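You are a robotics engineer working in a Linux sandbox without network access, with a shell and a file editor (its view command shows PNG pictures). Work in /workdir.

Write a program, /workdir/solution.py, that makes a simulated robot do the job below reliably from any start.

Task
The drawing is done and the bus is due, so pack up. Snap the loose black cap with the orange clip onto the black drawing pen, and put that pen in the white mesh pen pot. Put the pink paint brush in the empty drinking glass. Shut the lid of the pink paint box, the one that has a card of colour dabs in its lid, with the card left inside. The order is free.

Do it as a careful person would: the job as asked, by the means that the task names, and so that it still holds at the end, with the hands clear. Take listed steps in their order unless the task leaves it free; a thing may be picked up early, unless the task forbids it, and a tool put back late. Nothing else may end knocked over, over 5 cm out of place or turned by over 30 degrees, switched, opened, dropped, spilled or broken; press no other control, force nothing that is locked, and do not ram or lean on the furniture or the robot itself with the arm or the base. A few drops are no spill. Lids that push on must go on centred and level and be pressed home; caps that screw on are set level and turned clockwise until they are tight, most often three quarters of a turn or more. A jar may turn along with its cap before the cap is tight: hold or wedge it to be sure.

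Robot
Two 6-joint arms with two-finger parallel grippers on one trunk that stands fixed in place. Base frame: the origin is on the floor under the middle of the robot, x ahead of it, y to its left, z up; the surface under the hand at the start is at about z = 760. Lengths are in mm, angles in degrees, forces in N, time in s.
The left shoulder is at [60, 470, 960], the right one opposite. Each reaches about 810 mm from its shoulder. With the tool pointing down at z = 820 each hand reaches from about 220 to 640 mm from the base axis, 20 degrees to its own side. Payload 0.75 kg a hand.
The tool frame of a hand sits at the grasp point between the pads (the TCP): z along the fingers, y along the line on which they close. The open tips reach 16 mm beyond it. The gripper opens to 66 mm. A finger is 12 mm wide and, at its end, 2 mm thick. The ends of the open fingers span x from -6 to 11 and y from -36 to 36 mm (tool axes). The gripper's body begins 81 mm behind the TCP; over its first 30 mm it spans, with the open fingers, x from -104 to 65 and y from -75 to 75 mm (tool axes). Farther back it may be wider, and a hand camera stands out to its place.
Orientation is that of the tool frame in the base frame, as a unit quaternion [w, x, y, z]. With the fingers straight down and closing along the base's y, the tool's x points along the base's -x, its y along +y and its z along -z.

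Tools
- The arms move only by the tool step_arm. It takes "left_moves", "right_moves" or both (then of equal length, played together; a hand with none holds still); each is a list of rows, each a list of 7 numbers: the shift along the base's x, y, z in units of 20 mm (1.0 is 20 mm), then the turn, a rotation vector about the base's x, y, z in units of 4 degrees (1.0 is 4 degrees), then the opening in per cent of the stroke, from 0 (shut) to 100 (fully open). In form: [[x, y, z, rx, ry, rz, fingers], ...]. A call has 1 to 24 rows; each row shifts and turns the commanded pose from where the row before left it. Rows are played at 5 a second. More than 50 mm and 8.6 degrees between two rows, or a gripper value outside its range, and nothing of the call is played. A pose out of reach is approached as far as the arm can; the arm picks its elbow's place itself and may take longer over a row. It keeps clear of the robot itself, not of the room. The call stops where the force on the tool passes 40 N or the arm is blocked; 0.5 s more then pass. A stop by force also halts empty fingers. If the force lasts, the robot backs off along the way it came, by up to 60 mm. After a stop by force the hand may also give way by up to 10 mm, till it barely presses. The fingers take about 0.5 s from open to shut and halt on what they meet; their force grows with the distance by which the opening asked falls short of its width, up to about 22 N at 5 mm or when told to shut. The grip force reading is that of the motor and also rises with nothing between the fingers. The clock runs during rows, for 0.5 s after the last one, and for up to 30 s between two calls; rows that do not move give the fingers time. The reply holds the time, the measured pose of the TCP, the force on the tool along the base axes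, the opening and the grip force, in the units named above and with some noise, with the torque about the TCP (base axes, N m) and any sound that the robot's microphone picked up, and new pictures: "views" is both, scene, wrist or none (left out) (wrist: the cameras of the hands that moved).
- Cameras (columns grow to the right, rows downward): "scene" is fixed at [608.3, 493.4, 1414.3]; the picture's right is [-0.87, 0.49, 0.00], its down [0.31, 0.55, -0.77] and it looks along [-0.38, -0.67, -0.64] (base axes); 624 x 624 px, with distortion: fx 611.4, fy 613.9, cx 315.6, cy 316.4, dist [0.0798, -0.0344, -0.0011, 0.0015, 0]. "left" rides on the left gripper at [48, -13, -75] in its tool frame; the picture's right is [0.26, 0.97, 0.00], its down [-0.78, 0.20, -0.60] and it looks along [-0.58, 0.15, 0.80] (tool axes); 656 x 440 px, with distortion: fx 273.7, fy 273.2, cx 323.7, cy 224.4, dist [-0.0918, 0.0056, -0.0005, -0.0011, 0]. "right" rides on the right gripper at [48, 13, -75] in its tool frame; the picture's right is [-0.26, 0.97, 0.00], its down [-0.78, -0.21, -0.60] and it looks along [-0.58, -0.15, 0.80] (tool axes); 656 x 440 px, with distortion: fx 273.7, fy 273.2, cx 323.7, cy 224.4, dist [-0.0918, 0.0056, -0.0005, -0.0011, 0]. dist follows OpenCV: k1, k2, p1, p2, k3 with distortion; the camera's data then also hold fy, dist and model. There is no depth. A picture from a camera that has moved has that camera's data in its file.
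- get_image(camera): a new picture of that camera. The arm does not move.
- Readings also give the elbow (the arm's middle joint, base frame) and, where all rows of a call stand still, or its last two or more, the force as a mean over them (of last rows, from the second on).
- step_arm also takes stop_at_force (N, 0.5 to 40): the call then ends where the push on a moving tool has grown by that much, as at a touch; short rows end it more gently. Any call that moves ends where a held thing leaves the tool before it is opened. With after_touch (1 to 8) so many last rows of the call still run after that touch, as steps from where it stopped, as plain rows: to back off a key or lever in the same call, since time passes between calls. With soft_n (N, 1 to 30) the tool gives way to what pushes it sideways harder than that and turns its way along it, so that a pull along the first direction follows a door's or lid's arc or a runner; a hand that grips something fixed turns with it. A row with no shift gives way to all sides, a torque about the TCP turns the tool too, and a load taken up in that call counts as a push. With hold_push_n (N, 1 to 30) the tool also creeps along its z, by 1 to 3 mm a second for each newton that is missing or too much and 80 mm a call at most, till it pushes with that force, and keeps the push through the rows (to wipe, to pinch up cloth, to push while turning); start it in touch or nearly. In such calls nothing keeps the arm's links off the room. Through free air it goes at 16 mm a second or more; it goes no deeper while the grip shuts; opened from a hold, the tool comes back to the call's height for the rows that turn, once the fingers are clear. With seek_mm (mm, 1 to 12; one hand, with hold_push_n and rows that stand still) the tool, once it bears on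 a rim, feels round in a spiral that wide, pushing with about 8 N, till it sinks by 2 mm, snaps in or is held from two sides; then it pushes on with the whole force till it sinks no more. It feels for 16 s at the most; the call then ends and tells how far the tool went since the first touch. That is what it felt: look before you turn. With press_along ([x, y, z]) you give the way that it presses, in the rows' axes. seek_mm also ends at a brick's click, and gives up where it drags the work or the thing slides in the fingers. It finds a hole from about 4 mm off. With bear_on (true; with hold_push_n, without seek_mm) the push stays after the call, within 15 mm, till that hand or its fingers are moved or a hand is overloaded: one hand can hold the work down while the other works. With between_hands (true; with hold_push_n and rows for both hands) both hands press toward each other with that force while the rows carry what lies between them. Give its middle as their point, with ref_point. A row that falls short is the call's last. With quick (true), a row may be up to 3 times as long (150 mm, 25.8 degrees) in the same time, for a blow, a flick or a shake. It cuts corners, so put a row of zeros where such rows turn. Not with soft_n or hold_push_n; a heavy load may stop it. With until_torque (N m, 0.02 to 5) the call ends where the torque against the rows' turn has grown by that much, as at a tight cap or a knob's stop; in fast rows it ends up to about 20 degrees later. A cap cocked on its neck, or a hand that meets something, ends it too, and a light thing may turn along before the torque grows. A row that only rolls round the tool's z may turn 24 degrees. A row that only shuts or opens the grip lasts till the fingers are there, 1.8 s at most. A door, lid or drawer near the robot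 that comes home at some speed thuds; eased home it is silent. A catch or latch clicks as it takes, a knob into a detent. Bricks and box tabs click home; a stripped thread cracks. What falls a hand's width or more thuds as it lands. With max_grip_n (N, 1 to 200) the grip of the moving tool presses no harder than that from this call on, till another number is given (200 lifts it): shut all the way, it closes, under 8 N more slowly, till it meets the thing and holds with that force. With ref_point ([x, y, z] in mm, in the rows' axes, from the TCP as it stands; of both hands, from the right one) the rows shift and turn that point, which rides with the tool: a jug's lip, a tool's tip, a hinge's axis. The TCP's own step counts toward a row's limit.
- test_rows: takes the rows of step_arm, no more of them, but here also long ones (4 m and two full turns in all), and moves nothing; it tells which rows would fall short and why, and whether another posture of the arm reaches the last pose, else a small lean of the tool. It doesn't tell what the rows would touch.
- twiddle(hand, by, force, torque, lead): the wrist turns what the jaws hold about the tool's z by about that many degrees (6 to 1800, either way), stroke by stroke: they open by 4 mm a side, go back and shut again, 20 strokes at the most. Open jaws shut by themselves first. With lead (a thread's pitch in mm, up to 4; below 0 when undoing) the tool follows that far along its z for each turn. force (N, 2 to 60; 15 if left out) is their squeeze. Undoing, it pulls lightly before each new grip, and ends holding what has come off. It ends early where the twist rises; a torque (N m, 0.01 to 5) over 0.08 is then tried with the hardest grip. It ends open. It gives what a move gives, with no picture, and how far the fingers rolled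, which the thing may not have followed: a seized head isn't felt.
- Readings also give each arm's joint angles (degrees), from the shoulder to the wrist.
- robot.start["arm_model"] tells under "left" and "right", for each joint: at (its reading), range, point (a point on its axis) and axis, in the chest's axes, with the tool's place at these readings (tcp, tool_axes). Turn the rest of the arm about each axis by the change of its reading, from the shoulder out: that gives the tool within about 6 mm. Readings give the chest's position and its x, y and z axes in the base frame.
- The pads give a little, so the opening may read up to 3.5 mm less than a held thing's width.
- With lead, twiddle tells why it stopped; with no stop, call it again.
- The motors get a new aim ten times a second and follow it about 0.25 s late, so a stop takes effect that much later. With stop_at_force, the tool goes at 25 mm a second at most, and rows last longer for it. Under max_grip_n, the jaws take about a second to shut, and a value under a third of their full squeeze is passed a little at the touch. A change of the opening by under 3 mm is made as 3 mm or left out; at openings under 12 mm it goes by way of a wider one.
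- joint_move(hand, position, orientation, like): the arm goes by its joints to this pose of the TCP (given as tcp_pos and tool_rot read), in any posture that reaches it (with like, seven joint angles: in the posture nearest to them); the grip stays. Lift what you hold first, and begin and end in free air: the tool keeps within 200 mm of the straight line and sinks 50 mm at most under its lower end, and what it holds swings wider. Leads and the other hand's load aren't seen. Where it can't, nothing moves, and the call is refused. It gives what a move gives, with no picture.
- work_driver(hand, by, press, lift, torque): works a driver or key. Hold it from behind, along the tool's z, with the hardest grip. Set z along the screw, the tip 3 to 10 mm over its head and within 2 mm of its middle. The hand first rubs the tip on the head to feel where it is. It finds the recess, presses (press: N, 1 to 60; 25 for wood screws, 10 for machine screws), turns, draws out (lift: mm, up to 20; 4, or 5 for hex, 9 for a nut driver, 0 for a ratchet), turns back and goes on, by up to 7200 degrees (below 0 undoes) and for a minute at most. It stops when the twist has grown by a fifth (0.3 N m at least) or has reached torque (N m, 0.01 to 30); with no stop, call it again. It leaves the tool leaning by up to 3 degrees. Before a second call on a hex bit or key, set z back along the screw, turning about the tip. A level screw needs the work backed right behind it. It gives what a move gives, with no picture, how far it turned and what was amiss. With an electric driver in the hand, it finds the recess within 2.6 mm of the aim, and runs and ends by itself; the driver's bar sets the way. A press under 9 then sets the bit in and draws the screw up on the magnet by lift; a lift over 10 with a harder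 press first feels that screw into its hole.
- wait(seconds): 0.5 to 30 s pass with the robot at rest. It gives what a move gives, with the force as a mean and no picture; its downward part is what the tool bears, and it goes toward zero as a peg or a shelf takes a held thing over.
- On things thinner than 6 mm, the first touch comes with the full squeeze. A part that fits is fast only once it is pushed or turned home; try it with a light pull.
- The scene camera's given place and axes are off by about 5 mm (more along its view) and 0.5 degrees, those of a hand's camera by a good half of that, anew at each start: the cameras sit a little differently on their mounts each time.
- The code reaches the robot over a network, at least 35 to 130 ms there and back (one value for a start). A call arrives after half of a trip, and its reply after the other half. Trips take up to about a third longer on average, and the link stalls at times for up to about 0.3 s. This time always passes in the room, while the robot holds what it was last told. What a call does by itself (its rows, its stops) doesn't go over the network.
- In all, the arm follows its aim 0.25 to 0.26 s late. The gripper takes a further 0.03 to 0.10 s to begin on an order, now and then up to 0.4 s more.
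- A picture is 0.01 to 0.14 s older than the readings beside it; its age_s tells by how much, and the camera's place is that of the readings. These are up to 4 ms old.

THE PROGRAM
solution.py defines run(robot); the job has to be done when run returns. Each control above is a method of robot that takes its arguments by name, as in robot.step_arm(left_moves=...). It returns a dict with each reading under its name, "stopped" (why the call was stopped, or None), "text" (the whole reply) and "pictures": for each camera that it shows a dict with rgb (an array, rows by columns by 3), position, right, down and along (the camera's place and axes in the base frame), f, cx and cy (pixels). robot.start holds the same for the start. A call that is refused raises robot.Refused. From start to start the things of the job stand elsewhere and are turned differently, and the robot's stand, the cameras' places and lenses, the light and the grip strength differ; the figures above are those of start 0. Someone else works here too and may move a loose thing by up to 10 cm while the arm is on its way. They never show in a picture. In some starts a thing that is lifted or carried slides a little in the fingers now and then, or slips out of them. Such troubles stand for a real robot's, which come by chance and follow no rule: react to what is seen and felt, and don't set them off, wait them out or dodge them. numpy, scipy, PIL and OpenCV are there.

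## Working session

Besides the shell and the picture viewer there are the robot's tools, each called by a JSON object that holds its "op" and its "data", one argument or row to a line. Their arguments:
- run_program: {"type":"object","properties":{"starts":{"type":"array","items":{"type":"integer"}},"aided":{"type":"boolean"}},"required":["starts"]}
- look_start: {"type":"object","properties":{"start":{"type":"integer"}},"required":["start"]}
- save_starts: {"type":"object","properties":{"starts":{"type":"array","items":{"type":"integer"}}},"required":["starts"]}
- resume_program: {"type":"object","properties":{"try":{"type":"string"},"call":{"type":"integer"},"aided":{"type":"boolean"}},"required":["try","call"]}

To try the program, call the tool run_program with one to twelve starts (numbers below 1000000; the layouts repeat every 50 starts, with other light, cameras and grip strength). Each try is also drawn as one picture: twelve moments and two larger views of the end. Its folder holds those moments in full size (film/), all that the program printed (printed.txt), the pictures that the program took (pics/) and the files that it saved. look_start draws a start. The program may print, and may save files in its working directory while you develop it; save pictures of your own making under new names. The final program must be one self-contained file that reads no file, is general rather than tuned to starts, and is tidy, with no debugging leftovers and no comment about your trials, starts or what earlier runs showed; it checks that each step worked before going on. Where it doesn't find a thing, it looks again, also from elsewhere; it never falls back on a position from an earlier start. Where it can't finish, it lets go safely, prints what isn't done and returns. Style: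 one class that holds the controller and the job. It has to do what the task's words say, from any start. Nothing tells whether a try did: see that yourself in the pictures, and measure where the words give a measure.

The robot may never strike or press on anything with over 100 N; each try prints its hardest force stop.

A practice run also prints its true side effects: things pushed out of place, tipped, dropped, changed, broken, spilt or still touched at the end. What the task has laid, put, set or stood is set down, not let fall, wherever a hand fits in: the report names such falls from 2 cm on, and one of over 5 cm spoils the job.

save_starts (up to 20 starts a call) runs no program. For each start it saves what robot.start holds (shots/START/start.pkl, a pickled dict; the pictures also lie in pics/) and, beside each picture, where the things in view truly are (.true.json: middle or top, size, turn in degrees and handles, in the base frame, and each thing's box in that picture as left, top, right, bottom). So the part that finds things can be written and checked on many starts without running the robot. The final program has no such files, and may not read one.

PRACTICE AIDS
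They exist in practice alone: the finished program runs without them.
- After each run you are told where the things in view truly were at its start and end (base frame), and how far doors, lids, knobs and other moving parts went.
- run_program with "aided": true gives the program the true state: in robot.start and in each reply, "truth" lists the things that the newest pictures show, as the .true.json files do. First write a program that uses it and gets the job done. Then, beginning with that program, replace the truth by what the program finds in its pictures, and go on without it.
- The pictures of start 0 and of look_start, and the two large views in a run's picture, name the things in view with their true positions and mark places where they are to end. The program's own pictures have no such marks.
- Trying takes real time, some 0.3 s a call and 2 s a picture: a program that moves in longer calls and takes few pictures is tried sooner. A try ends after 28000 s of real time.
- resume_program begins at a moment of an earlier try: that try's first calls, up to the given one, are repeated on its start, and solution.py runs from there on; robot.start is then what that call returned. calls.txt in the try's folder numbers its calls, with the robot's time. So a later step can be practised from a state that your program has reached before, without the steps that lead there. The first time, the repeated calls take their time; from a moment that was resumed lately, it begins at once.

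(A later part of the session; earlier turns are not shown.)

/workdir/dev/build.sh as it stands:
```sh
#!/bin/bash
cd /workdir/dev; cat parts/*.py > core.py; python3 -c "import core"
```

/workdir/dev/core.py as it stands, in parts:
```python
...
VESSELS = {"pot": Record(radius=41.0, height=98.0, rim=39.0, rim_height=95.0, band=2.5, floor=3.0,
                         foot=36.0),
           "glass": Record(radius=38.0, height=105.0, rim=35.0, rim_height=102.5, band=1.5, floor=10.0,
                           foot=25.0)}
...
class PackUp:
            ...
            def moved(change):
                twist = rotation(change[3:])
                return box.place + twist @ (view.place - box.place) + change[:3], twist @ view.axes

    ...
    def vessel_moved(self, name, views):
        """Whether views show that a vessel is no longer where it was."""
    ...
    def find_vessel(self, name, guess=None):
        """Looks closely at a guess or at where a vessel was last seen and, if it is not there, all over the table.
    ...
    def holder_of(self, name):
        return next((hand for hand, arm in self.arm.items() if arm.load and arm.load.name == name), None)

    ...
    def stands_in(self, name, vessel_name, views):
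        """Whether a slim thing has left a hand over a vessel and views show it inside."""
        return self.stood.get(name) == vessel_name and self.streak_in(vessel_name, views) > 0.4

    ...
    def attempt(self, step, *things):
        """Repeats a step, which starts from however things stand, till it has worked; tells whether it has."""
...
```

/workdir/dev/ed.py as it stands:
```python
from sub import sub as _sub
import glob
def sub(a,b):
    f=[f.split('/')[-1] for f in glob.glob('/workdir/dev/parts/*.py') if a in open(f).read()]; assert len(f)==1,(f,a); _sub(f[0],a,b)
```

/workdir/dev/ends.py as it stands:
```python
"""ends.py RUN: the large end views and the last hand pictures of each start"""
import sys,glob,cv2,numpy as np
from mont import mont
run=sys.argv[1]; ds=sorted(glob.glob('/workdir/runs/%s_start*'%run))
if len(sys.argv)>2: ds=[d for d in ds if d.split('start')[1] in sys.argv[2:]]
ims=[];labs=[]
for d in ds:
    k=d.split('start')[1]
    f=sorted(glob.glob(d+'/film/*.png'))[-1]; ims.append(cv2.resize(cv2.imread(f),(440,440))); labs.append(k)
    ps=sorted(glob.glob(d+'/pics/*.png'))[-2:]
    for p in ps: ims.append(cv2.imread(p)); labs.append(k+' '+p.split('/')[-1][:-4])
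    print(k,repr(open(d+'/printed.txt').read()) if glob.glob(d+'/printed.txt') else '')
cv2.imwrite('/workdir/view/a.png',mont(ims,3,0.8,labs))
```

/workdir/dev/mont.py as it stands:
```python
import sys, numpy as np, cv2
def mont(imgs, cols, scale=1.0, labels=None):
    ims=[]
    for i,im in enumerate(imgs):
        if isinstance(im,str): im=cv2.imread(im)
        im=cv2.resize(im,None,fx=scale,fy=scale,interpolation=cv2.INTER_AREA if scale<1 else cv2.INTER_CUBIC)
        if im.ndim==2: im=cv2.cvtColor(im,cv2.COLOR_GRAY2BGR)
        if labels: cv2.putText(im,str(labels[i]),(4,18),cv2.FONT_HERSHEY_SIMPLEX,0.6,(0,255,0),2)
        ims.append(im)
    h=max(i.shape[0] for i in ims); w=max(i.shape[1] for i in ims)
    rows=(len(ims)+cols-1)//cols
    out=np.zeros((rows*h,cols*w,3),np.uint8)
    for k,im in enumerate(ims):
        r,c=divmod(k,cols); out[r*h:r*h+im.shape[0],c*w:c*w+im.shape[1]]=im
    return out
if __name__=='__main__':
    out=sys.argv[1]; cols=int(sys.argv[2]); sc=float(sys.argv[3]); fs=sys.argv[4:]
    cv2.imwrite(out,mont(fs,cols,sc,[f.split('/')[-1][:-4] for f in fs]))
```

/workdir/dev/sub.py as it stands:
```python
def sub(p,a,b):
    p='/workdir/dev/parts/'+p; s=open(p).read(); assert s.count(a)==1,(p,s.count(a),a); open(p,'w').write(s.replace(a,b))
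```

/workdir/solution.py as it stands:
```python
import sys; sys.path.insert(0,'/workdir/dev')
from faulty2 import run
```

```bash
cd /workdir; for d in runs/046_start*; do echo == $d; grep -E 'FAULT|survey|stock|found|TROUBLE|FAILED|MOVED|check |hover|stands in|inspect brush|box seen|let go.*brush' $d/out.txt | cut -c1-170; done
```

```text
== runs/046_start30
FAULTS ['box', 'glass']
98 t178   survey pot [ 536. -153.  760.] 0.38 10
98 t178   survey glass [ 497. -384.  760.] 0.33 10
98 t178 stock pot 0.38 glass 0.33 brush 0.58 pen 0.30 cap 0.32
98 t178 DONE take_stock
98 t178 FAULT box
102 t198     box seen [-24.9  40.4   0. ] -12.0 23 pans
102 t198 TROUBLE shut_lid : Trouble('the paint box has been moved')
105 t204     box seen [-0.5 -0.5  0. ] -0.1 22 pans
109 t213     box seen [0.6 0.5 0. ] 0.0 24 pans
132 t259     check pot False rrr here 0.30 seen 0.8 around 0.30 seen 0.8
132 t259 found cap 0.37 err [-0.3  1.9  0.5] tilt 0/0 3 views
142 t280     check pot False rrr here 0.32 seen 2.2 around 0.33 seen 2.2
142 t280 found pen 0.35 err [0.4 1.1 0. ] tilt 90/90 3 views
147 t293   hover moved False 0.30 [-0.8  0.6  0. ]
159 t314   hover moved False 0.14 [-0.7 -1.   0. ]
213 t461 found pot 0.39 [-0.8  0.1] 3 views
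253 t574     check pot False lr here 0.28 seen 1.0 around 0.29 seen 1.0
259 t584     check pot False lr here 0.37 seen 1.0 around 0.37 seen 1.0
266 t590   stands in True 0.71
280 t622 found glass 0.36 [1.6 1.6] 3 views
290 t645 found brush 0.63 err [0.5 1.9 0.8] tilt 0/1 3 views
296 t658   hover moved False 0.39 [ 0.1 -2.3  0. ]
302 t666 FAULT glass
302 t666 TROUBLE stow brush glass : Trouble('injected')
344 t732   survey glass [ 498. -382.  760.] 0.29 10
358 t771 found glass 0.34 [1.6 1.6] 16 views
369 t809     check glass False lr here 0.23 seen 1.0 around 0.23 seen 1.0
369 t809   inspect brush 16.8 2 | was along 127.3 off 5.0 slant 108.1 err [ 2.4  1.2 -0.7] tilt 73/76 | now along 128.8 off 5.4 slant 110.8 err [ 2.6 -0.4 -2.3] tilt 75/7
376 t820     check glass False lr here 0.23 seen 1.1 around 0.26 seen 0.8
376 t820   let go right brush [773.0, 956.0] err [ 1.3  0.2 -2.2] tilt 73/73
383 t827   stands in True 0.80
== runs/046_start39
FAULTS []
101 t190   survey pot [539. -60. 760.] 0.38 10
101 t190   survey glass [ 510. -192.  760.] 0.32 10
101 t190 stock pot 0.38 glass 0.32 brush 0.61 pen 0.33 cap 0.33
101 t190 DONE take_stock
105 t209     box seen [0.2 0.4 0. ] -0.1 20 pans
109 t218     box seen [-0.3 -0.5  0. ] 0.1 18 pans
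131 t261 found cap 0.31 err [4.1 1.  0.5] tilt 0/0 3 views
138 t283     ~ MOVED pot [-4. 78.  0.] to [537.0, 23.0, 809.0] 0
144 t292     check pot True rrr here 0.00 seen 1.1 around 0.11 seen 1.6
166 t337 found pot 0.40 [2.9 1. ] 6 views
166 t337     check glass False rrr here 0.45 seen 0.4 around 0.45 seen 0.4
172 t355   hover moved False 0.31 [0.1 0.5 0. ]
183 t376   hover moved False 0.23 [1.8 0.1 0. ]
186 t382     ~ MOVED cap [ 3. -1.  1.] to [393.0, 28.0, 779.0] 1
242 t554 found pot 0.45 [-0.1 -2. ] 3 views
251 t585     check pot False rl here 0.42 seen 1.7 around 0.43 seen 1.7
258 t596     check pot False rl here 0.46 seen 1.2 around 0.46 seen 1.2
265 t603   stands in True 0.65
276 t625 found glass 0.36 [-1.3 -1.2] 3 views
287 t653 found brush 0.67 err [-0.  -1.   0.8] tilt 0/1 3 views
292 t667   hover moved True 0.38 [-2.6  3.9  0. ]
292 t667 TROUBLE stow brush glass : Trouble('the brush is no longer where it was')
304 t693 found glass 0.32 [-1.3 -1.2] 3 views
314 t719 found brush 0.69 err [-0.1 -0.7  0.8] tilt 0/1 3 views
319 t731   hover moved False 0.39 [-0.9  1.8  0. ]
336 t768     check glass False lr here 0.29 seen 1.0 around 0.30 seen 1.0
336 t768   inspect brush 43.6 2 | was along 124.5 off 6.3 slant -107.5 err [-0.5 -1.7 -0.3] tilt 73/91 | now along 127.8 off 9.8 slant -107.6 err [ 1.6  1.5 -3.5] tilt 73
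343 t778     check glass False lr here 0.29 seen 0.6 around 0.29 seen 0.6
343 t778   let go right brush [774.0, 958.0] err [-0.   1.9 -2.8] tilt 73/92
346 t783     ~ MOVED brush [-2. -5. -1.] to [487.0, -192.0, 859.0] 97
350 t785   stands in True 0.76
== runs/046_start85
FAULTS ['doubt', 'pot']
99 t190   survey pot [555. -79. 760.] 0.26 10
99 t190   survey glass [ 541. -232.  760.] 0.28 10
99 t190 FAULT doubt
144 t270   survey glass [ 538. -232.  760.] 0.39 10
156 t297 found glass 0.35 [1.1 0. ] 16 views
156 t297 stock pot 0.26 glass 0.35 brush 0.61 pen 0.30 cap 0.44
156 t297 DONE take_stock
159 t311     box seen [-0.4  0.1  0. ] 0.0 21 pans
163 t319     box seen [0.3 0.3 0. ] 0.0 19 pans
188 t370     check pot False lll here 0.17 seen 0.4 around 0.17 seen 0.4
188 t370 found cap 0.25 err [2.2 1.4 0.5] tilt 0/0 3 views
200 t402     check pot False rrr here 0.40 seen 1.4 around 0.40 seen 1.4
200 t402     check glass False rrr here 0.37 seen 0.5 around 0.37 seen 0.5
200 t402 found pen 0.26 err [1.1 0.6 0. ] tilt 90/90 3 views
205 t415   hover moved False 0.31 [-0.4  0.3  0. ]
218 t438   hover moved False 0.20 [-1.  -0.3  0. ]
256 t557 FAULT pot
297 t622   survey pot [555. -79. 760.] 0.27 9
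308 t645 found pot 0.37 [0.4 0.4] 15 views
348 t766     check pot False lr here 0.30 seen 1.0 around 0.30 seen 1.0
355 t776     check pot False lr here 0.38 seen 1.2 around 0.38 seen 1.2
362 t783   stands in True 0.71
375 t814 found glass 0.40 [1.1 0. ] 3 views
385 t840 found brush 0.64 err [1.6 0.5 0.8] tilt 0/1 3 views
390 t851   hover moved False 0.46 [-0.4 -0.1  0. ]
407 t886     check glass False lr here 0.39 seen 1.0 around 0.39 seen 1.0
407 t886   inspect brush 25.0 2 | was along 128.9 off 5.9 slant 104.4 err [-0.5  0.2 -0.5] tilt 73/81 | now along 128.2 off 6.1 slant 104.9 err [ 0.2  0.1 -0. ] tilt 73/8
418 t899     check glass False lr here 0.24 seen 0.9 around 0.26 seen 0.9
418 t899   let go right brush [769.0, 954.0] err [0.2 0.2 0.6] tilt 74/81
425 t906   stands in True 0.80
== runs/046_start86
FAULTS ['false']
93 t164   survey pot [609. -84. 760.] 0.38 10
93 t164   survey glass [ 585. -183.  760.] 0.39 10
93 t164 FAULT false
93 t164 stock pot 0.38 glass 0.39 brush 0.63 pen 0.32 cap 0.35
93 t164 DONE take_stock
97 t182     box seen [-0.1 -0.2  0. ] 0.0 22 pans
101 t191     box seen [-0.2  0.2  0. ] 0.0 26 pans
122 t234     check pot False lll here 0.22 seen 0.6 around 0.22 seen 0.6
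122 t234 found cap 0.28 err [0.9 1.2 0.5] tilt 0/0 3 views
133 t260     check pot False rrr here 0.36 seen 1.4 around 0.35 seen 1.4
133 t260     check glass False rrr here 0.36 seen 1.4 around 0.35 seen 1.4
133 t260 found pen 0.35 err [0.7 0.7 0. ] tilt 90/90 3 views
138 t273   hover moved False 0.36 [0.1 0.6 0. ]
149 t294   hover moved False 0.13 [-0.7  0.6  0. ]
193 t428     ~ MOVED glass [-83.  49.   0.] to [502.0, -132.0, 813.0] 0
199 t438 found pot 0.40 [0.3 0.1] 3 views
214 t493     ~ MOVED glass [3. 8. 1.] to [505.0, -124.0, 814.0] 3
233 t529     check pot False lr here 0.38 seen 1.0 around 0.38 seen 1.0
240 t539     check pot False lr here 0.31 seen 0.8 around 0.31 seen 0.8
247 t546   stands in True 0.54
292 t630   survey glass [ 502. -129.  760.] 0.28 9
304 t658 found glass 0.34 [-0.3 -0.8] 15 views
314 t686     check glass False rrr here 0.28 seen 2.2 around 0.34 seen 2.5
314 t686 found brush 0.64 err [ 1.2 -0.5  0.8] tilt 0/1 3 views
321 t699   hover moved False 0.45 [-1.   0.9  0. ]
337 t727     check glass False lr here 0.30 seen 1.0 around 0.30 seen 1.0
337 t727   inspect brush 40.9 2 | was along 131.8 off 5.7 slant 108.1 err [0.5 0.2 0.5] tilt 73/74 | now along 130.5 off 5.2 slant 107.8 err [0.2 0.4 2. ] tilt 73/74
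345 t738     check glass False lr here 0.30 seen 1.0 around 0.31 seen 1.0
345 t738   let go right brush [768.0, 953.0] err [ 0.1 -0.6  1.8] tilt 73/74
352 t744   stands in True 0.81
```

```bash
cd /workdir/dev; export OMP_NUM_THREADS=1; python3 - <<'E'
from ed import sub
sub('''                for vessel in list(self.vessels):
                    if vessel not in self.stood.values() and self.vessel_moved(vessel, views):
                        self.find_vessel(vessel)
''','''                self.check_vessels(views)
''')
sub('''    def guesses(self, name):''','''    def check_vessels(self, views):
        """Finds anew each vessel that views show to have moved."""
        for name in VESSELS:
            if self.vessel_moved(name, views):
                self.find_vessel(name)

    def guesses(self, name):''')
sub('''        if not self.stands_in(name, vessel_name, views):
            hand = self.holder_of(name)
''','''        if not self.stands_in(name, vessel_name, views):
            self.check_vessels(views)
            hand = self.holder_of(name)
''')
sub('''        done = self.attempt(step, *things)
''','''        self.alarms.clear()
        done = self.attempt(step, *things)
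''')
sub('''# how often each thing has seemed to have moved''','''# how often each thing has lately seemed to have moved''')
E
bash build.sh; awk 'length>120{print FILENAME": "FNR": "length}' core.py; python3 dry.py q 0 5 16 2>&1 | tail; cd ..; printf "import sys; sys.path.insert(0,'/workdir/dev')\nfrom trial import *\ndef run(robot): Trial(Spy(robot)).work()\n" > solution.py
```

```text
0 box [400.  80.]: OK  blind 0 rows 1388 looks 40 cpu 70
5 box [450. 130.]: OK  blind 0 rows 1418 looks 40 cpu 67
16 box [450. 280.]: OK  blind 0 rows 1287 looks 40 cpu 78
```

{"op": "run_program", "data": {
  "starts": [130,131,133,134,137,138,139,181],
  "aided": true
}}

```text
start 130: the program ran to its end; ended at 689 s after 327 calls; force stops 0; side effects: none; picture: runs/047_start130/film.png
truly, at the start (base frame, mm): black drawing pen middle [480.0, -103.0, 765.0], turned 0.0 degrees; pen pot middle [544.0, -147.0, 809.0], turned 176.0 degrees; round paint brush middle [307.0, -284.0, 763.0], turned 101.0 degrees; drinking glass middle [507.0, -380.0, 813.0], turned -100.0 degrees; new paint box lid middle [489.0, 80.0, 836.0], turned to 112.7 degrees (shut 0.0, open 185.0); new slate paint pan middle [375.0, 37.0, 775.0], turned -90.0 degrees; new sepia paint pan middle [375.0, 55.0, 775.0], turned -90.0 degrees; new black paint pan middle [375.0, 18.0, 775.0], turned -90.0 degrees; new olive paint pan middle [375.0, 74.0, 775.0], turned -90.0 degrees; new umber paint pan middle [375.0, 92.0, 775.0], turned -90.0 degrees; black pen cap middle [390.0, -21.0, 778.0], turned -90.0 degrees; new cobalt paint pan middle [396.0, 37.0, 775.0], turned -90.0 degrees; new mint green paint pan middle [396.0, 55.0, 775.0], turned -90.0 degrees; new sap green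 paint pan middle [375.0, 111.0, 775.0], turned -90.0 degrees; colour swatch card middle [487.0, 80.0, 834.0], turned -90.0 degrees; new deep green paint pan middle [396.0, 18.0, 775.0], turned -90.0 degrees
truly, at the end (base frame, mm): black drawing pen middle [559.0, -160.0, 833.0], turned -139.0 degrees; pen pot middle [544.0, -147.0, 809.0], turned 176.0 degrees; round paint brush middle [500.0, -445.0, 853.0], turned 130.0 degrees; drinking glass middle [521.0, -453.0, 813.0], turned -96.0 degrees; new paint box lid middle [398.0, 82.0, 788.0], turned to -0.0 degrees (shut 0.0, open 185.0); desk lamp plug middle [390.0, -410.0, 772.0], turned -90.0 degrees; desk lamp cord middle [340.0, -532.0, 767.0]; new paint box middle [399.0, 82.0, 771.0], turned -90.0 degrees
truly, parts that move: new paint box lid turns from 0 (shut) to 185 (open) degrees: 112.7 at the start, -0 to 112.7 on the way, -0 at the end; desk lamp switch slides from 0 (shut) to 2 (open) mm: -0 at the start, -0 to -0 on the way, -0 at the end; pocket journal cover turns from 0 (shut) to 180 (open) degrees: 180 at the start, 180 to 180 on the way, 180 at the end; top sketchbook page turns from 0 (shut) to 178 (open) degrees: -0 at the start, -0 to -0 on the way, -0 at the end; used paint box lid turns from 0 (shut) to 185 (open) degrees: 183.2 at the start, 183.2 to 183.2 on the way, 183.2 at the end

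start 131: the program ran to its end; ended at 1006 s after 429 calls; force stops 0; side effects: none; picture: runs/047_start131/film.png
truly, at the start (base frame, mm): black drawing pen middle [480.0, -53.0, 765.0], turned 0.0 degrees; pen pot middle [544.0, -76.0, 809.0], turned 0.0 degrees; round paint brush middle [440.0, -226.0, 763.0], turned -105.0 degrees; drinking glass middle [543.0, -225.0, 813.0], turned -167.0 degrees; new paint box lid middle [489.0, 130.0, 836.0], turned to 112.7 degrees (shut 0.0, open 185.0); new black paint pan middle [375.0, 68.0, 775.0], turned -90.0 degrees; new slate paint pan middle [375.0, 87.0, 775.0], turned -90.0 degrees; new sepia paint pan middle [375.0, 105.0, 775.0], turned -90.0 degrees; black pen cap middle [390.0, 29.0, 778.0], turned -90.0 degrees; new olive paint pan middle [375.0, 124.0, 775.0], turned -90.0 degrees; new deep green paint pan middle [396.0, 68.0, 775.0], turned -90.0 degrees; new cobalt paint pan middle [396.0, 87.0, 775.0], turned -90.0 degrees; new umber paint pan middle [375.0, 142.0, 775.0], turned -90.0 degrees; new mint green paint pan middle [396.0, 105.0, 775.0], turned -90.0 degrees; new turquoise paint pan middle [396.0, 124.0, 775.0], turned -90.0 degrees; new sap green paint pan middle [375.0, 161.0, 775.0], turned -90.0 degrees
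truly, at the end (base frame, mm): black drawing pen middle [562.0, -76.0, 832.0], turned 151.0 degrees; pen pot middle [544.0, -76.0, 809.0], turned 0.0 degrees; round paint brush middle [518.0, -293.0, 860.0], turned -48.0 degrees; drinking glass middle [498.0, -274.0, 813.0], turned -168.0 degrees; new paint box lid middle [399.0, 131.0, 788.0], turned to -0.0 degrees (shut 0.0, open 185.0); desk lamp plug middle [390.0, -360.0, 772.0], turned -90.0 degrees; glass water jug middle [459.0, 497.0, 873.0], turned -90.0 degrees; desk lamp cord middle [340.0, -481.0, 767.0]; new paint box middle [399.0, 131.0, 771.0], turned -90.0 degrees
truly, parts that move: new paint box lid turns from 0 (shut) to 185 (open) degrees: 112.7 at the start, -0 to 112.7 on the way, -0 at the end; desk lamp switch slides from 0 (shut) to 2 (open) mm: -0 at the start, -0 to -0 on the way, -0 at the end; pocket journal cover turns from 0 (shut) to 180 (open) degrees: 180 at the start, 180 to 180 on the way, 180 at the end; top sketchbook page turns from 0 (shut) to 178 (open) degrees: -0 at the start, -0 to -0 on the way, -0 at the end; used paint box lid turns from 0 (shut) to 185 (open) degrees: 183.2 at the start, 183.2 to 183.2 on the way, 183.2 at the end
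Trouble: the brush has turned in the fingers
Trouble: the brush has turned in the fingers

start 133: the program ran to its end; ended at 720 s after 336 calls; force stops 0; side effects: none; picture: runs/047_start133/film.png
truly, at the start (base frame, mm): black drawing pen middle [480.0, -103.0, 765.0], turned 0.0 degrees; pen pot middle [542.0, -162.0, 809.0], turned 85.0 degrees; round paint brush middle [411.0, -173.0, 763.0], turned 66.0 degrees; drinking glass middle [527.0, -270.0, 813.0], turned -48.0 degrees; new paint box lid middle [489.0, 80.0, 836.0], turned to 112.7 degrees (shut 0.0, open 185.0); new olive paint pan middle [375.0, 74.0, 775.0], turned -90.0 degrees; new sepia paint pan middle [375.0, 55.0, 775.0], turned -90.0 degrees; new umber paint pan middle [375.0, 92.0, 775.0], turned -90.0 degrees; new slate paint pan middle [375.0, 37.0, 775.0], turned -90.0 degrees; new sap green paint pan middle [375.0, 111.0, 775.0], turned -90.0 degrees; new black paint pan middle [375.0, 18.0, 775.0], turned -90.0 degrees; new sienna paint pan middle [375.0, 130.0, 775.0], turned -90.0 degrees; colour swatch card middle [487.0, 80.0, 834.0], turned -90.0 degrees; new turquoise paint pan middle [396.0, 74.0, 775.0], turned -90.0 degrees; new mint green paint pan middle [396.0, 55.0, 775.0], turned -90.0 degrees; new indigo paint pan middle [396.0, 92.0, 775.0], turned -90.0 degrees
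truly, at the end (base frame, mm): black drawing pen middle [559.0, -167.0, 832.0], turned -155.0 degrees; pen pot middle [542.0, -162.0, 809.0], turned 85.0 degrees; round paint brush middle [529.0, -249.0, 852.0], turned 88.0 degrees; drinking glass middle [527.0, -270.0, 813.0], turned -48.0 degrees; new paint box lid middle [397.0, 83.0, 788.0], turned to -0.0 degrees (shut 0.0, open 185.0); lime slice middle [418.0, 376.0, 898.0], turned -90.0 degrees; glass water jug middle [459.0, 447.0, 873.0], turned -90.0 degrees; desk lamp plug middle [390.0, -410.0, 772.0], turned -90.0 degrees; desk lamp cord middle [340.0, -531.0, 767.0]; new paint box middle [397.0, 83.0, 771.0], turned -91.0 degrees
truly, parts that move: new paint box lid turns from 0 (shut) to 185 (open) degrees: 112.7 at the start, 0 to 112.7 on the way, -0 at the end; desk lamp switch slides from 0 (shut) to 2 (open) mm: -0 at the start, -0 to -0 on the way, -0 at the end; pocket journal cover turns from 0 (shut) to 180 (open) degrees: 180 at the start, 180 to 180 on the way, 180 at the end; top sketchbook page turns from 0 (shut) to 178 (open) degrees: -0 at the start, -0 to -0 on the way, -0 at the end; used paint box lid turns from 0 (shut) to 185 (open) degrees: 183.2 at the start, 183.2 to 183.2 on the way, 183.2 at the end

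start 134: the program ran to its end; ended at 792 s after 359 calls; force stops 0; side effects: none; picture: runs/047_start134/film.png
truly, at the start (base frame, mm): black drawing pen middle [530.0, -103.0, 765.0], turned 0.0 degrees; pen pot middle [591.0, -55.0, 809.0], turned -1.0 degrees; round paint brush middle [415.0, -161.0, 763.0], turned -52.0 degrees; drinking glass middle [547.0, -224.0, 813.0], turned -93.0 degrees; new paint box lid middle [539.0, 80.0, 836.0], turned to 112.7 degrees (shut 0.0, open 185.0); black pen cap middle [440.0, -21.0, 778.0], turned -90.0 degrees; new umber paint pan middle [425.0, 92.0, 775.0], turned -90.0 degrees; new sap green paint pan middle [425.0, 111.0, 775.0], turned -90.0 degrees; new olive paint pan middle [425.0, 74.0, 775.0], turned -90.0 degrees; new sienna paint pan middle [425.0, 130.0, 775.0], turned -90.0 degrees; new sepia paint pan middle [425.0, 55.0, 775.0], turned -90.0 degrees; desk lamp plug middle [440.0, -410.0, 772.0], turned -90.0 degrees; new slate paint pan middle [425.0, 37.0, 775.0], turned -90.0 degrees; new black paint pan middle [425.0, 18.0, 775.0], turned -90.0 degrees; new indigo paint pan middle [446.0, 92.0, 775.0], turned -90.0 degrees; new sky blue paint pan middle [446.0, 111.0, 775.0], turned -90.0 degrees
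truly, at the end (base frame, mm): black drawing pen middle [595.0, -96.0, 833.0], turned -41.0 degrees; pen pot middle [595.0, -116.0, 809.0], turned -1.0 degrees; round paint brush middle [564.0, -237.0, 851.0], turned -40.0 degrees; drinking glass middle [547.0, -224.0, 813.0], turned -93.0 degrees; new paint box lid middle [447.0, 81.0, 788.0], turned to -0.0 degrees (shut 0.0, open 185.0); rosemary sprig middle [488.0, 444.0, 884.0], turned -91.0 degrees; rosemary sprig middle [491.0, 415.0, 879.0], turned -85.0 degrees; glass water jug middle [509.0, 447.0, 873.0], turned -90.0 degrees; desk lamp plug middle [440.0, -410.0, 772.0], turned -90.0 degrees; desk lamp cord middle [390.0, -532.0, 767.0]
truly, parts that move: new paint box lid turns from 0 (shut) to 185 (open) degrees: 112.7 at the start, -0 to 112.8 on the way, -0 at the end; pocket journal cover turns from 0 (shut) to 180 (open) degrees: 180 at the start, 180 to 180 on the way, 180 at the end; top sketchbook page turns from 0 (shut) to 178 (open) degrees: -0 at the start, -0 to -0 on the way, -0 at the end; used paint box lid turns from 0 (shut) to 185 (open) degrees: 183.2 at the start, 183.2 to 183.2 on the way, 183.2 at the end; travel journal cover turns from 0 (shut) to 174 (open) degrees: 135 at the start, 135 to 135 on the way, 135 at the end

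start 137: the program ran to its end; ended at 818 s after 368 calls; force stops 0; side effects: none; picture: runs/047_start137/film.png
truly, at the start (base frame, mm): black drawing pen middle [480.0, -53.0, 765.0], turned 0.0 degrees; pen pot middle [542.0, -94.0, 809.0], turned -175.0 degrees; round paint brush middle [386.0, -70.0, 763.0], turned -51.0 degrees; drinking glass middle [477.0, -294.0, 813.0], turned -175.0 degrees; new paint box lid middle [489.0, 130.0, 836.0], turned to 112.7 degrees (shut 0.0, open 185.0); black pen cap middle [390.0, 29.0, 778.0], turned -90.0 degrees; new sepia paint pan middle [375.0, 105.0, 775.0], turned -90.0 degrees; new slate paint pan middle [375.0, 87.0, 775.0], turned -90.0 degrees; new olive paint pan middle [375.0, 124.0, 775.0], turned -90.0 degrees; new black paint pan middle [375.0, 68.0, 775.0], turned -90.0 degrees; new umber paint pan middle [375.0, 142.0, 775.0], turned -90.0 degrees; new sap green paint pan middle [375.0, 161.0, 775.0], turned -90.0 degrees; colour swatch card middle [487.0, 130.0, 834.0], turned -90.0 degrees; new mint green paint pan middle [396.0, 105.0, 775.0], turned -90.0 degrees; new cobalt paint pan middle [396.0, 87.0, 775.0], turned -90.0 degrees; new turquoise paint pan middle [396.0, 124.0, 775.0], turned -90.0 degrees
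truly, at the end (base frame, mm): black drawing pen middle [561.0, -92.0, 832.0], turned 50.0 degrees; pen pot middle [542.0, -94.0, 809.0], turned -175.0 degrees; round paint brush middle [497.0, -304.0, 852.0], turned -16.0 degrees; drinking glass middle [477.0, -294.0, 813.0], turned -175.0 degrees; new paint box lid middle [399.0, 131.0, 788.0], turned to -0.0 degrees (shut 0.0, open 185.0); glass water jug middle [459.0, 497.0, 873.0], turned -90.0 degrees; desk lamp plug middle [390.0, -360.0, 772.0], turned -90.0 degrees; desk lamp cord middle [340.0, -481.0, 767.0]; new paint box middle [399.0, 131.0, 771.0], turned -90.0 degrees
truly, parts that move: new paint box lid turns from 0 (shut) to 185 (open) degrees: 112.7 at the start, -0 to 112.7 on the way, -0 at the end; desk lamp switch slides from 0 (shut) to 2 (open) mm: -0 at the start, -0 to -0 on the way, -0 at the end; pocket journal cover turns from 0 (shut) to 180 (open) degrees: 180 at the start, 180 to 180 on the way, 180 at the end; top sketchbook page turns from 0 (shut) to 178 (open) degrees: -0 at the start, -0 to -0 on the way, -0 at the end; used paint box lid turns from 0 (shut) to 185 (open) degrees: 183.2 at the start, 183.2 to 183.2 on the way, 183.2 at the end

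start 138: the program ran to its end; ended at 734 s after 335 calls; force stops 0; side effects: none; picture: runs/047_start138/film.png
truly, at the start (base frame, mm): black drawing pen middle [480.0, -53.0, 765.0], turned 0.0 degrees; pen pot middle [560.0, -80.0, 809.0], turned -90.0 degrees; round paint brush middle [371.0, -95.0, 763.0], turned -101.0 degrees; drinking glass middle [463.0, -226.0, 813.0], turned 114.0 degrees; new paint box lid middle [489.0, 130.0, 836.0], turned to 112.7 degrees (shut 0.0, open 185.0); colour swatch card middle [487.0, 130.0, 834.0], turned -90.0 degrees; new sap green paint pan middle [375.0, 161.0, 775.0], turned -90.0 degrees; new sienna paint pan middle [375.0, 180.0, 775.0], turned -90.0 degrees; new umber paint pan middle [375.0, 142.0, 775.0], turned -90.0 degrees; new olive paint pan middle [375.0, 124.0, 775.0], turned -90.0 degrees; new sky blue paint pan middle [396.0, 161.0, 775.0], turned -90.0 degrees; new teal paint pan middle [396.0, 180.0, 775.0], turned -90.0 degrees; new indigo paint pan middle [396.0, 142.0, 775.0], turned -90.0 degrees; new sepia paint pan middle [375.0, 105.0, 775.0], turned -90.0 degrees; new turquoise paint pan middle [396.0, 124.0, 775.0], turned -90.0 degrees; new slate paint pan middle [375.0, 87.0, 775.0], turned -90.0 degrees
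truly, at the end (base frame, mm): black drawing pen middle [580.0, -79.0, 833.0], turned -176.0 degrees; pen pot middle [560.0, -80.0, 809.0], turned -90.0 degrees; round paint brush middle [484.0, -230.0, 852.0], turned -18.0 degrees; drinking glass middle [463.0, -226.0, 813.0], turned 114.0 degrees; new paint box lid middle [398.0, 132.0, 788.0], turned to -0.0 degrees (shut 0.0, open 185.0); lime slice middle [418.0, 426.0, 898.0], turned -90.0 degrees; orange slice middle [471.0, 430.0, 895.0], turned -68.0 degrees; desk lamp plug middle [390.0, -360.0, 772.0], turned -90.0 degrees; glass water jug middle [459.0, 497.0, 873.0], turned -90.0 degrees; desk lamp cord middle [340.0, -481.0, 767.0]; new paint box middle [398.0, 131.0, 771.0], turned -90.0 degrees
truly, parts that move: new paint box lid turns from 0 (shut) to 185 (open) degrees: 112.7 at the start, -0 to 112.7 on the way, -0 at the end; desk lamp switch slides from 0 (shut) to 2 (open) mm: -0 at the start, -0 to -0 on the way, -0 at the end; pocket journal cover turns from 0 (shut) to 180 (open) degrees: 180 at the start, 180 to 180 on the way, 180 at the end; top sketchbook page turns from 0 (shut) to 178 (open) degrees: -0 at the start, -0 to -0 on the way, -0 at the end; used paint box lid turns from 0 (shut) to 185 (open) degrees: 183.2 at the start, 183.2 to 183.2 on the way, 183.2 at the end

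start 139: the program ran to its end; ended at 691 s after 318 calls; force stops 0; side effects: none; picture: runs/047_start139/film.png
truly, at the start (base frame, mm): black drawing pen middle [480.0, -53.0, 765.0], turned 0.0 degrees; pen pot middle [542.0, -55.0, 809.0], turned -96.0 degrees; round paint brush middle [358.0, -117.0, 763.0], turned -51.0 degrees; drinking glass middle [514.0, -188.0, 813.0], turned 72.0 degrees; new paint box lid middle [489.0, 130.0, 836.0], turned to 112.7 degrees (shut 0.0, open 185.0); colour swatch card middle [487.0, 130.0, 834.0], turned -90.0 degrees; new olive paint pan middle [375.0, 124.0, 775.0], turned -90.0 degrees; new umber paint pan middle [375.0, 142.0, 775.0], turned -90.0 degrees; new sepia paint pan middle [375.0, 105.0, 775.0], turned -90.0 degrees; new sap green paint pan middle [375.0, 161.0, 775.0], turned -90.0 degrees; new slate paint pan middle [375.0, 87.0, 775.0], turned -90.0 degrees; new turquoise paint pan middle [396.0, 124.0, 775.0], turned -90.0 degrees; new indigo paint pan middle [396.0, 142.0, 775.0], turned -90.0 degrees; new sienna paint pan middle [375.0, 180.0, 775.0], turned -90.0 degrees; new mint green paint pan middle [396.0, 105.0, 775.0], turned -90.0 degrees; new sky blue paint pan middle [396.0, 161.0, 775.0], turned -90.0 degrees
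truly, at the end (base frame, mm): black drawing pen middle [536.0, -56.0, 820.0], turned -176.0 degrees; pen pot middle [542.0, -55.0, 809.0], turned -96.0 degrees; round paint brush middle [536.0, -189.0, 852.0], turned -11.0 degrees; drinking glass middle [514.0, -188.0, 813.0], turned 72.0 degrees; new paint box lid middle [398.0, 131.0, 788.0], turned to -0.0 degrees (shut 0.0, open 185.0); rosemary sprig middle [438.0, 494.0, 884.0], turned -91.0 degrees; rosemary sprig middle [441.0, 465.0, 879.0], turned -85.0 degrees; desk lamp plug middle [390.0, -360.0, 772.0], turned -90.0 degrees; glass water jug middle [459.0, 497.0, 873.0], turned -90.0 degrees; desk lamp cord middle [340.0, -482.0, 767.0]; new paint box middle [398.0, 131.0, 771.0], turned -90.0 degrees
truly, parts that move: new paint box lid turns from 0 (shut) to 185 (open) degrees: 112.7 at the start, -0 to 112.7 on the way, -0 at the end; desk lamp switch slides from 0 (shut) to 2 (open) mm: -0 at the start, -0 to -0 on the way, -0 at the end; pocket journal cover turns from 0 (shut) to 180 (open) degrees: 180 at the start, 180 to 180 on the way, 180 at the end; used paint box lid turns from 0 (shut) to 185 (open) degrees: 183.2 at the start, 183.2 to 183.2 on the way, 183.2 at the end; top sketchbook page turns from 0 (shut) to 178 (open) degrees: -0 at the start, -0 to -0 on the way, -0 at the end

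start 181: the program ran to its end; ended at 814 s after 363 calls; force stops 0; side effects: none; picture: runs/047_start181/film.png
truly, at the start (base frame, mm): black drawing pen middle [480.0, -53.0, 765.0], turned 0.0 degrees; pen pot middle [544.0, -76.0, 809.0], turned 0.0 degrees; round paint brush middle [440.0, -226.0, 763.0], turned -105.0 degrees; drinking glass middle [543.0, -225.0, 813.0], turned -167.0 degrees; new paint box lid middle [489.0, 130.0, 836.0], turned to 112.7 degrees (shut 0.0, open 185.0); new slate paint pan middle [375.0, 87.0, 775.0], turned -90.0 degrees; new sepia paint pan middle [375.0, 105.0, 775.0], turned -90.0 degrees; new black paint pan middle [375.0, 68.0, 775.0], turned -90.0 degrees; new olive paint pan middle [375.0, 124.0, 775.0], turned -90.0 degrees; new umber paint pan middle [375.0, 142.0, 775.0], turned -90.0 degrees; black pen cap middle [390.0, 29.0, 778.0], turned -90.0 degrees; new cobalt paint pan middle [396.0, 87.0, 775.0], turned -90.0 degrees; colour swatch card middle [487.0, 130.0, 834.0], turned -90.0 degrees; new mint green paint pan middle [396.0, 105.0, 775.0], turned -90.0 degrees; new deep green paint pan middle [396.0, 68.0, 775.0], turned -90.0 degrees; new sap green paint pan middle [375.0, 161.0, 775.0], turned -90.0 degrees
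truly, at the end (base frame, mm): black drawing pen middle [560.0, -67.0, 832.0], turned 81.0 degrees; pen pot middle [544.0, -76.0, 809.0], turned 0.0 degrees; round paint brush middle [539.0, -246.0, 852.0], turned -97.0 degrees; drinking glass middle [543.0, -225.0, 813.0], turned -167.0 degrees; new paint box lid middle [398.0, 131.0, 788.0], turned to -0.0 degrees (shut 0.0, open 185.0); rosemary sprig middle [438.0, 494.0, 884.0], turned -91.0 degrees; rosemary sprig middle [441.0, 465.0, 879.0], turned -85.0 degrees; desk lamp plug middle [390.0, -360.0, 772.0], turned -90.0 degrees; glass water jug middle [459.0, 497.0, 873.0], turned -90.0 degrees; desk lamp cord middle [340.0, -481.0, 767.0]; new paint box middle [399.0, 131.0, 771.0], turned -90.0 degrees
truly, parts that move: new paint box lid turns from 0 (shut) to 185 (open) degrees: 112.7 at the start, 0 to 112.7 on the way, -0 at the end; desk lamp switch slides from 0 (shut) to 2 (open) mm: -0 at the start, -0 to -0 on the way, -0 at the end; pocket journal cover turns from 0 (shut) to 180 (open) degrees: 180 at the start, 180 to 180 on the way, 180 at the end; top sketchbook page turns from 0 (shut) to 178 (open) degrees: -0 at the start, -0 to -0 on the way, -0 at the end; used paint box lid turns from 0 (shut) to 185 (open) degrees: 183.2 at the start, 183.2 to 183.2 on the way, 183.2 at the end
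```

```bash
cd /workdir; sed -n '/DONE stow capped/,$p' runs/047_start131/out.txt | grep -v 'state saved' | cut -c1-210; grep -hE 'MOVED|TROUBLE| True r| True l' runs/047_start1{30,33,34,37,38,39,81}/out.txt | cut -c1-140
```

```text
312 t691 DONE stow capped pen pot
327 t733 found glass 0.33 [ 0.5 -0.4] 3 views
327 t733     check pot False rrr here 0.30 seen 1.0 around 0.31 seen 1.0
327 t733     check glass False rrr here 0.39 seen 3.0 around 0.39 seen 3.0
338 t766     check glass False rrr here 0.32 seen 0.8 around 0.32 seen 0.8
338 t766 found brush 0.64 err [-1.3 -1.   0.8] tilt 0/1 3 views
338 t766   pick brush right [ 0.8  1.   1.  -0.   1. ] score 16 [  12.   27.  124.   81.   35. -134.]
344 t780   hover moved False 0.47 [-0.3 -4.1  0. ]
348 t785     grip right 5.3 tip z 2.6 drift [-1.1  2.2  0.8]
350 t788     ~ SLID brush right [-14.1  -0.8 -31.5] down is [ 0.6 -0.   0.8]
350 t788   picked along 138.7 off 5.7 slant -130.0 width 4.8
350 t788   plan_stow right (45, array([70., 17., 66.]))
351 t795     ~ SLID brush right [-0.3  0.8 -4.7] down is [ 0.6 -0.   0.8]
354 t802   watcher [('left', 345, 29)]
358 t810     ~ SLID brush right [ 3.2  0.2 -2.2] down is [-0.8 -0.3  0.5]
360 t811     check glass False lr here 0.20 seen 1.0 around 0.26 seen 1.0
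360 t811   inspect brush 27.9 2 | was along 138.7 off 5.7 slant -130.0 err [ 23.6 -27.7  -8.4] tilt 73/63 | now along 135.4 off 2.9 slant -80.0 err [-0.3 -0.1  2.4] tilt 44/63
360 t811   plan_stow right None
360 t811 TROUBLE stow brush glass : Trouble('the brush has turned in the fingers')
364 t831     ~ SLID brush right [-3.1  0.7  1.7] down is [0.2 0.6 0.8]
374 t853 found glass 0.32 [ 0.5 -0.4] 3 views
374 t853     check pot False rrr here 0.28 seen 0.8 around 0.28 seen 0.8
374 t853     check glass False rrr here 0.39 seen 2.3 around 0.38 seen 2.3
374 t853   plan_stow right (45, array([ -53.,   19., -180.]))
374 t853   plan_stow right (45, array([ -35.,   19., -180.]))
378 t877   watcher [('left', 268, 24)]
386 t897     check glass False lr here 0.26 seen 1.0 around 0.26 seen 1.0
386 t897   inspect brush 13.3 2 | was along 135.4 off 2.9 slant -80.0 err [-3.2  1.7  4.4] tilt 71/72 | now along 136.1 off 3.9 slant -77.9 err [-3.8  2.   3.8] tilt 69/72
386 t897   plan_stow right None
386 t897 TROUBLE stow brush glass : Trouble('the brush has turned in the fingers')
388 t910     ~ SLID brush right [ 1.9 -0.2  3.5] down is [-1.   0.   0.2]
393 t922     ~ SLID brush right [-5.   1.8 -2.3] down is [ 0.6 -0.3  0.8]
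399 t933 found glass 0.30 [ 0.5 -0.4] 3 views
399 t933     check glass False rrr here 0.36 seen 2.4 around 0.37 seen 2.4
399 t933   plan_stow right (44, array([ 54.,  21., 180.]))
399 t933   plan_stow right (43, array([ -54.,   21., -180.]))
405 t962   watcher [('left', 262, 24)]
407 t972     ~ SLID brush right [ 3.9 -3.1  1.4] down is [-1.   0.   0.1]
411 t974     check glass False lr here 0.17 seen 1.0 around 0.24 seen 1.0
411 t974   inspect brush 26.6 2 | was along 136.1 off 3.9 slant -77.9 err [-3.5  3.5  4.5] tilt 70/74 | now along 136.8 off 4.0 slant -80.8 err [-2.4  2.   3.3] tilt 73/74
411 t974   plan_stow right (45, array([ -48.,   18., -183.]))
419 t986     check glass False lr here 0.21 seen 0.3 around 0.24 seen 0.3
419 t986   let go right brush [768.0, 951.0] err [-2.9  3.3  3.1] tilt 72/74
426 t992   stands in True 0.77
426 t992 DONE stow brush glass
321 t676     ~ MOVED brush [-17.  -1.  -6.] to [514.0, -433.0, 852.0] 121
327 t689     ~ MOVED brush [-14. -12.   1.] to [500.0, -445.0, 853.0] 110
119 t227     ~ MOVED box [-2.  3.  0.] to [397.0, 83.0, 788.0] None
143 t312     ~ MOVED pot [  4. -58.   0.] to [595.0, -113.0, 809.0] 0
194 t413     ~ MOVED cap [3. 0. 1.] to [393.0, 29.0, 779.0] 1
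```

```bash
cd /workdir; sed -n '/DONE stow capped/,$p' runs/047_start130/out.txt | grep -v 'state saved' | cut -c1-200; grep -h -E 'survey|stock' runs/047_start130/out.txt; cd dev; python3 ends.py 047 130 131
```

```text
268 t571 DONE stow capped pen pot
280 t593 found glass 0.34 [ 3.2 -0.4] 3 views
280 t593     check glass False rrr here 0.41 seen 3.0 around 0.41 seen 3.0
290 t622     check pot False rrr here 0.41 seen 3.0 around 0.41 seen 3.0
290 t622     check glass False rrr here 0.41 seen 3.0 around 0.41 seen 3.0
290 t622 found brush 0.66 err [0.9 1.7 0.8] tilt 0/1 3 views
290 t622   pick brush right [ 0.1  0.7  0.5 -0.1 -1. ] score 40 [ 52.  25. 119. -17.  50. -36.]
295 t633   hover moved False 0.46 [0.7 0.4 0. ]
299 t638     grip right 5.7 tip z 0.8 drift [-0.3  0.1 -0.1]
301 t640   picked along 131.5 off 5.6 slant 107.3 width 5.7
301 t640   plan_stow right (45, array([  71.,   17., -105.]))
304 t651   watcher [('left', 411, 29)]
306 t659     ~ SLID brush right [-1.1 -3.5 -1.5] down is [0.9 0.3 0.2]
310 t662     check glass False lr here 0.19 seen 1.0 around 0.21 seen 1.0
310 t662   inspect brush 9.3 2 | was along 131.5 off 5.6 slant 107.3 err [ 0.2  1.9 -0.7] tilt 73/104 | now along 130.8 off 6.2 slant 107.3 err [ 0.7  1.7 -0. ] tilt 73/104
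310 t662   plan_stow right (45, array([  69.,   17., -100.]))
318 t672   let go right brush [770.0, 954.0] err [ 0.   2.6 -0.3] tilt 73/103
321 t676     ~ MOVED brush [-17.  -1.  -6.] to [514.0, -433.0, 852.0] 121
325 t679   stands in True 0.49
325 t679 DONE stow brush glass
327 t689     ~ MOVED brush [-14. -12.   1.] to [500.0, -445.0, 853.0] 110
97 t178 stock pot 0.39 glass 0.32 brush 0.60 pen 0.28 cap 0.30
97 t178 DONE take_stock
130 ''
131 'Trouble: the brush has turned in the fingers\nTrouble: the brush has turned in the fingers\n'
```

View /workdir/view/a.png

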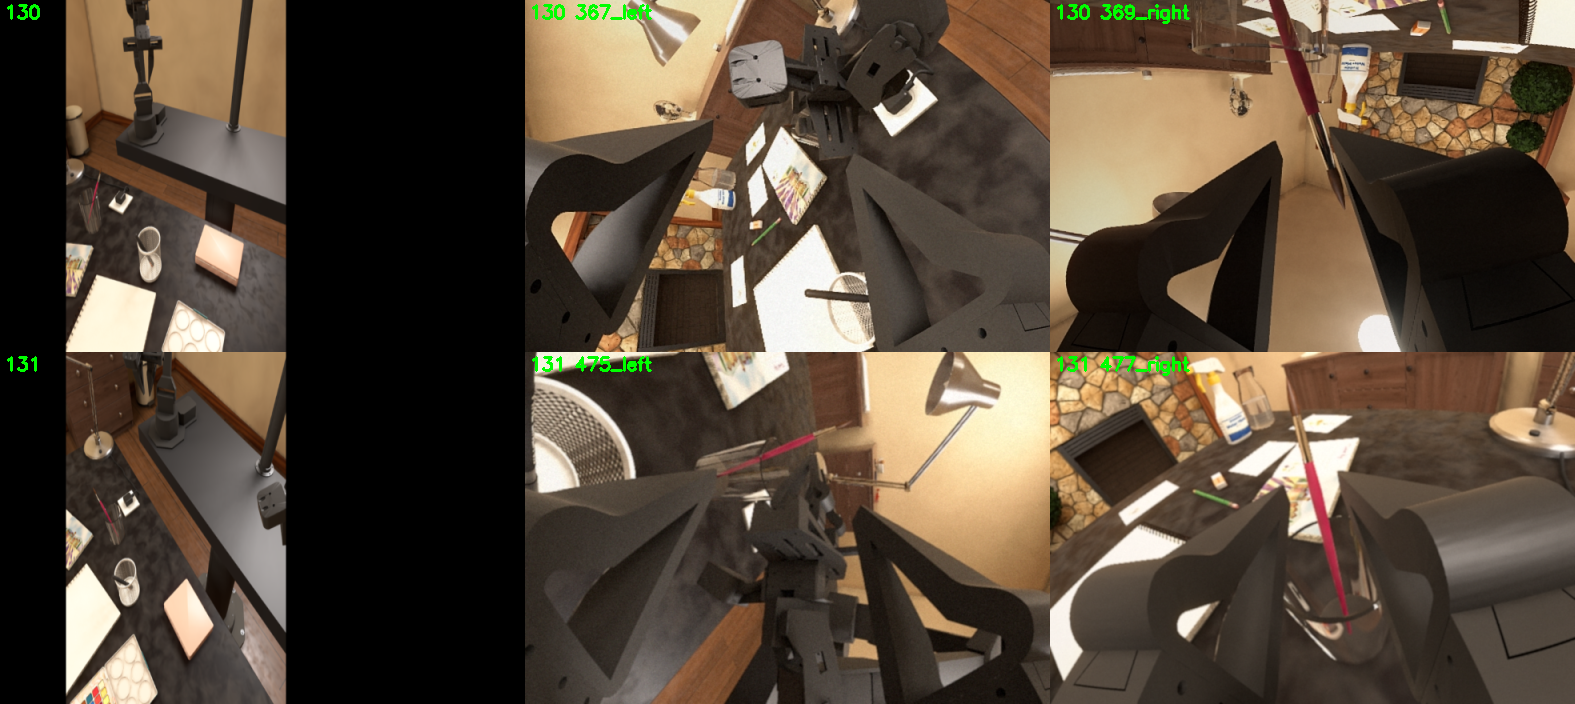

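```bash
cd /workdir/dev; export OMP_NUM_THREADS=1; python3 - <<'E'
from ed import sub
sub('''            return plan if gap > 3 and axes[2, 2] < -0.15 else None''','''            return plan if gap > 3 and axes[2, 2] < (-0.05 if like else -0.15) else None''')
E
bash build.sh; python3 dry.py q 1 2 2>&1 | tail -4; cd ..; cp dev/core.py solution.py; cp -r dev/parts dev/parts_v10; awk 'length>120' solution.py; grep -cE 'open\(|pickle|truth|/workdir' solution.py
```

```text
1 box [450.  80.]: OK  blind 0 rows 1441 looks 40 cpu 78
2 box [400. 230.]: OK  blind 0 rows 1363 looks 40 cpu 82
0
```

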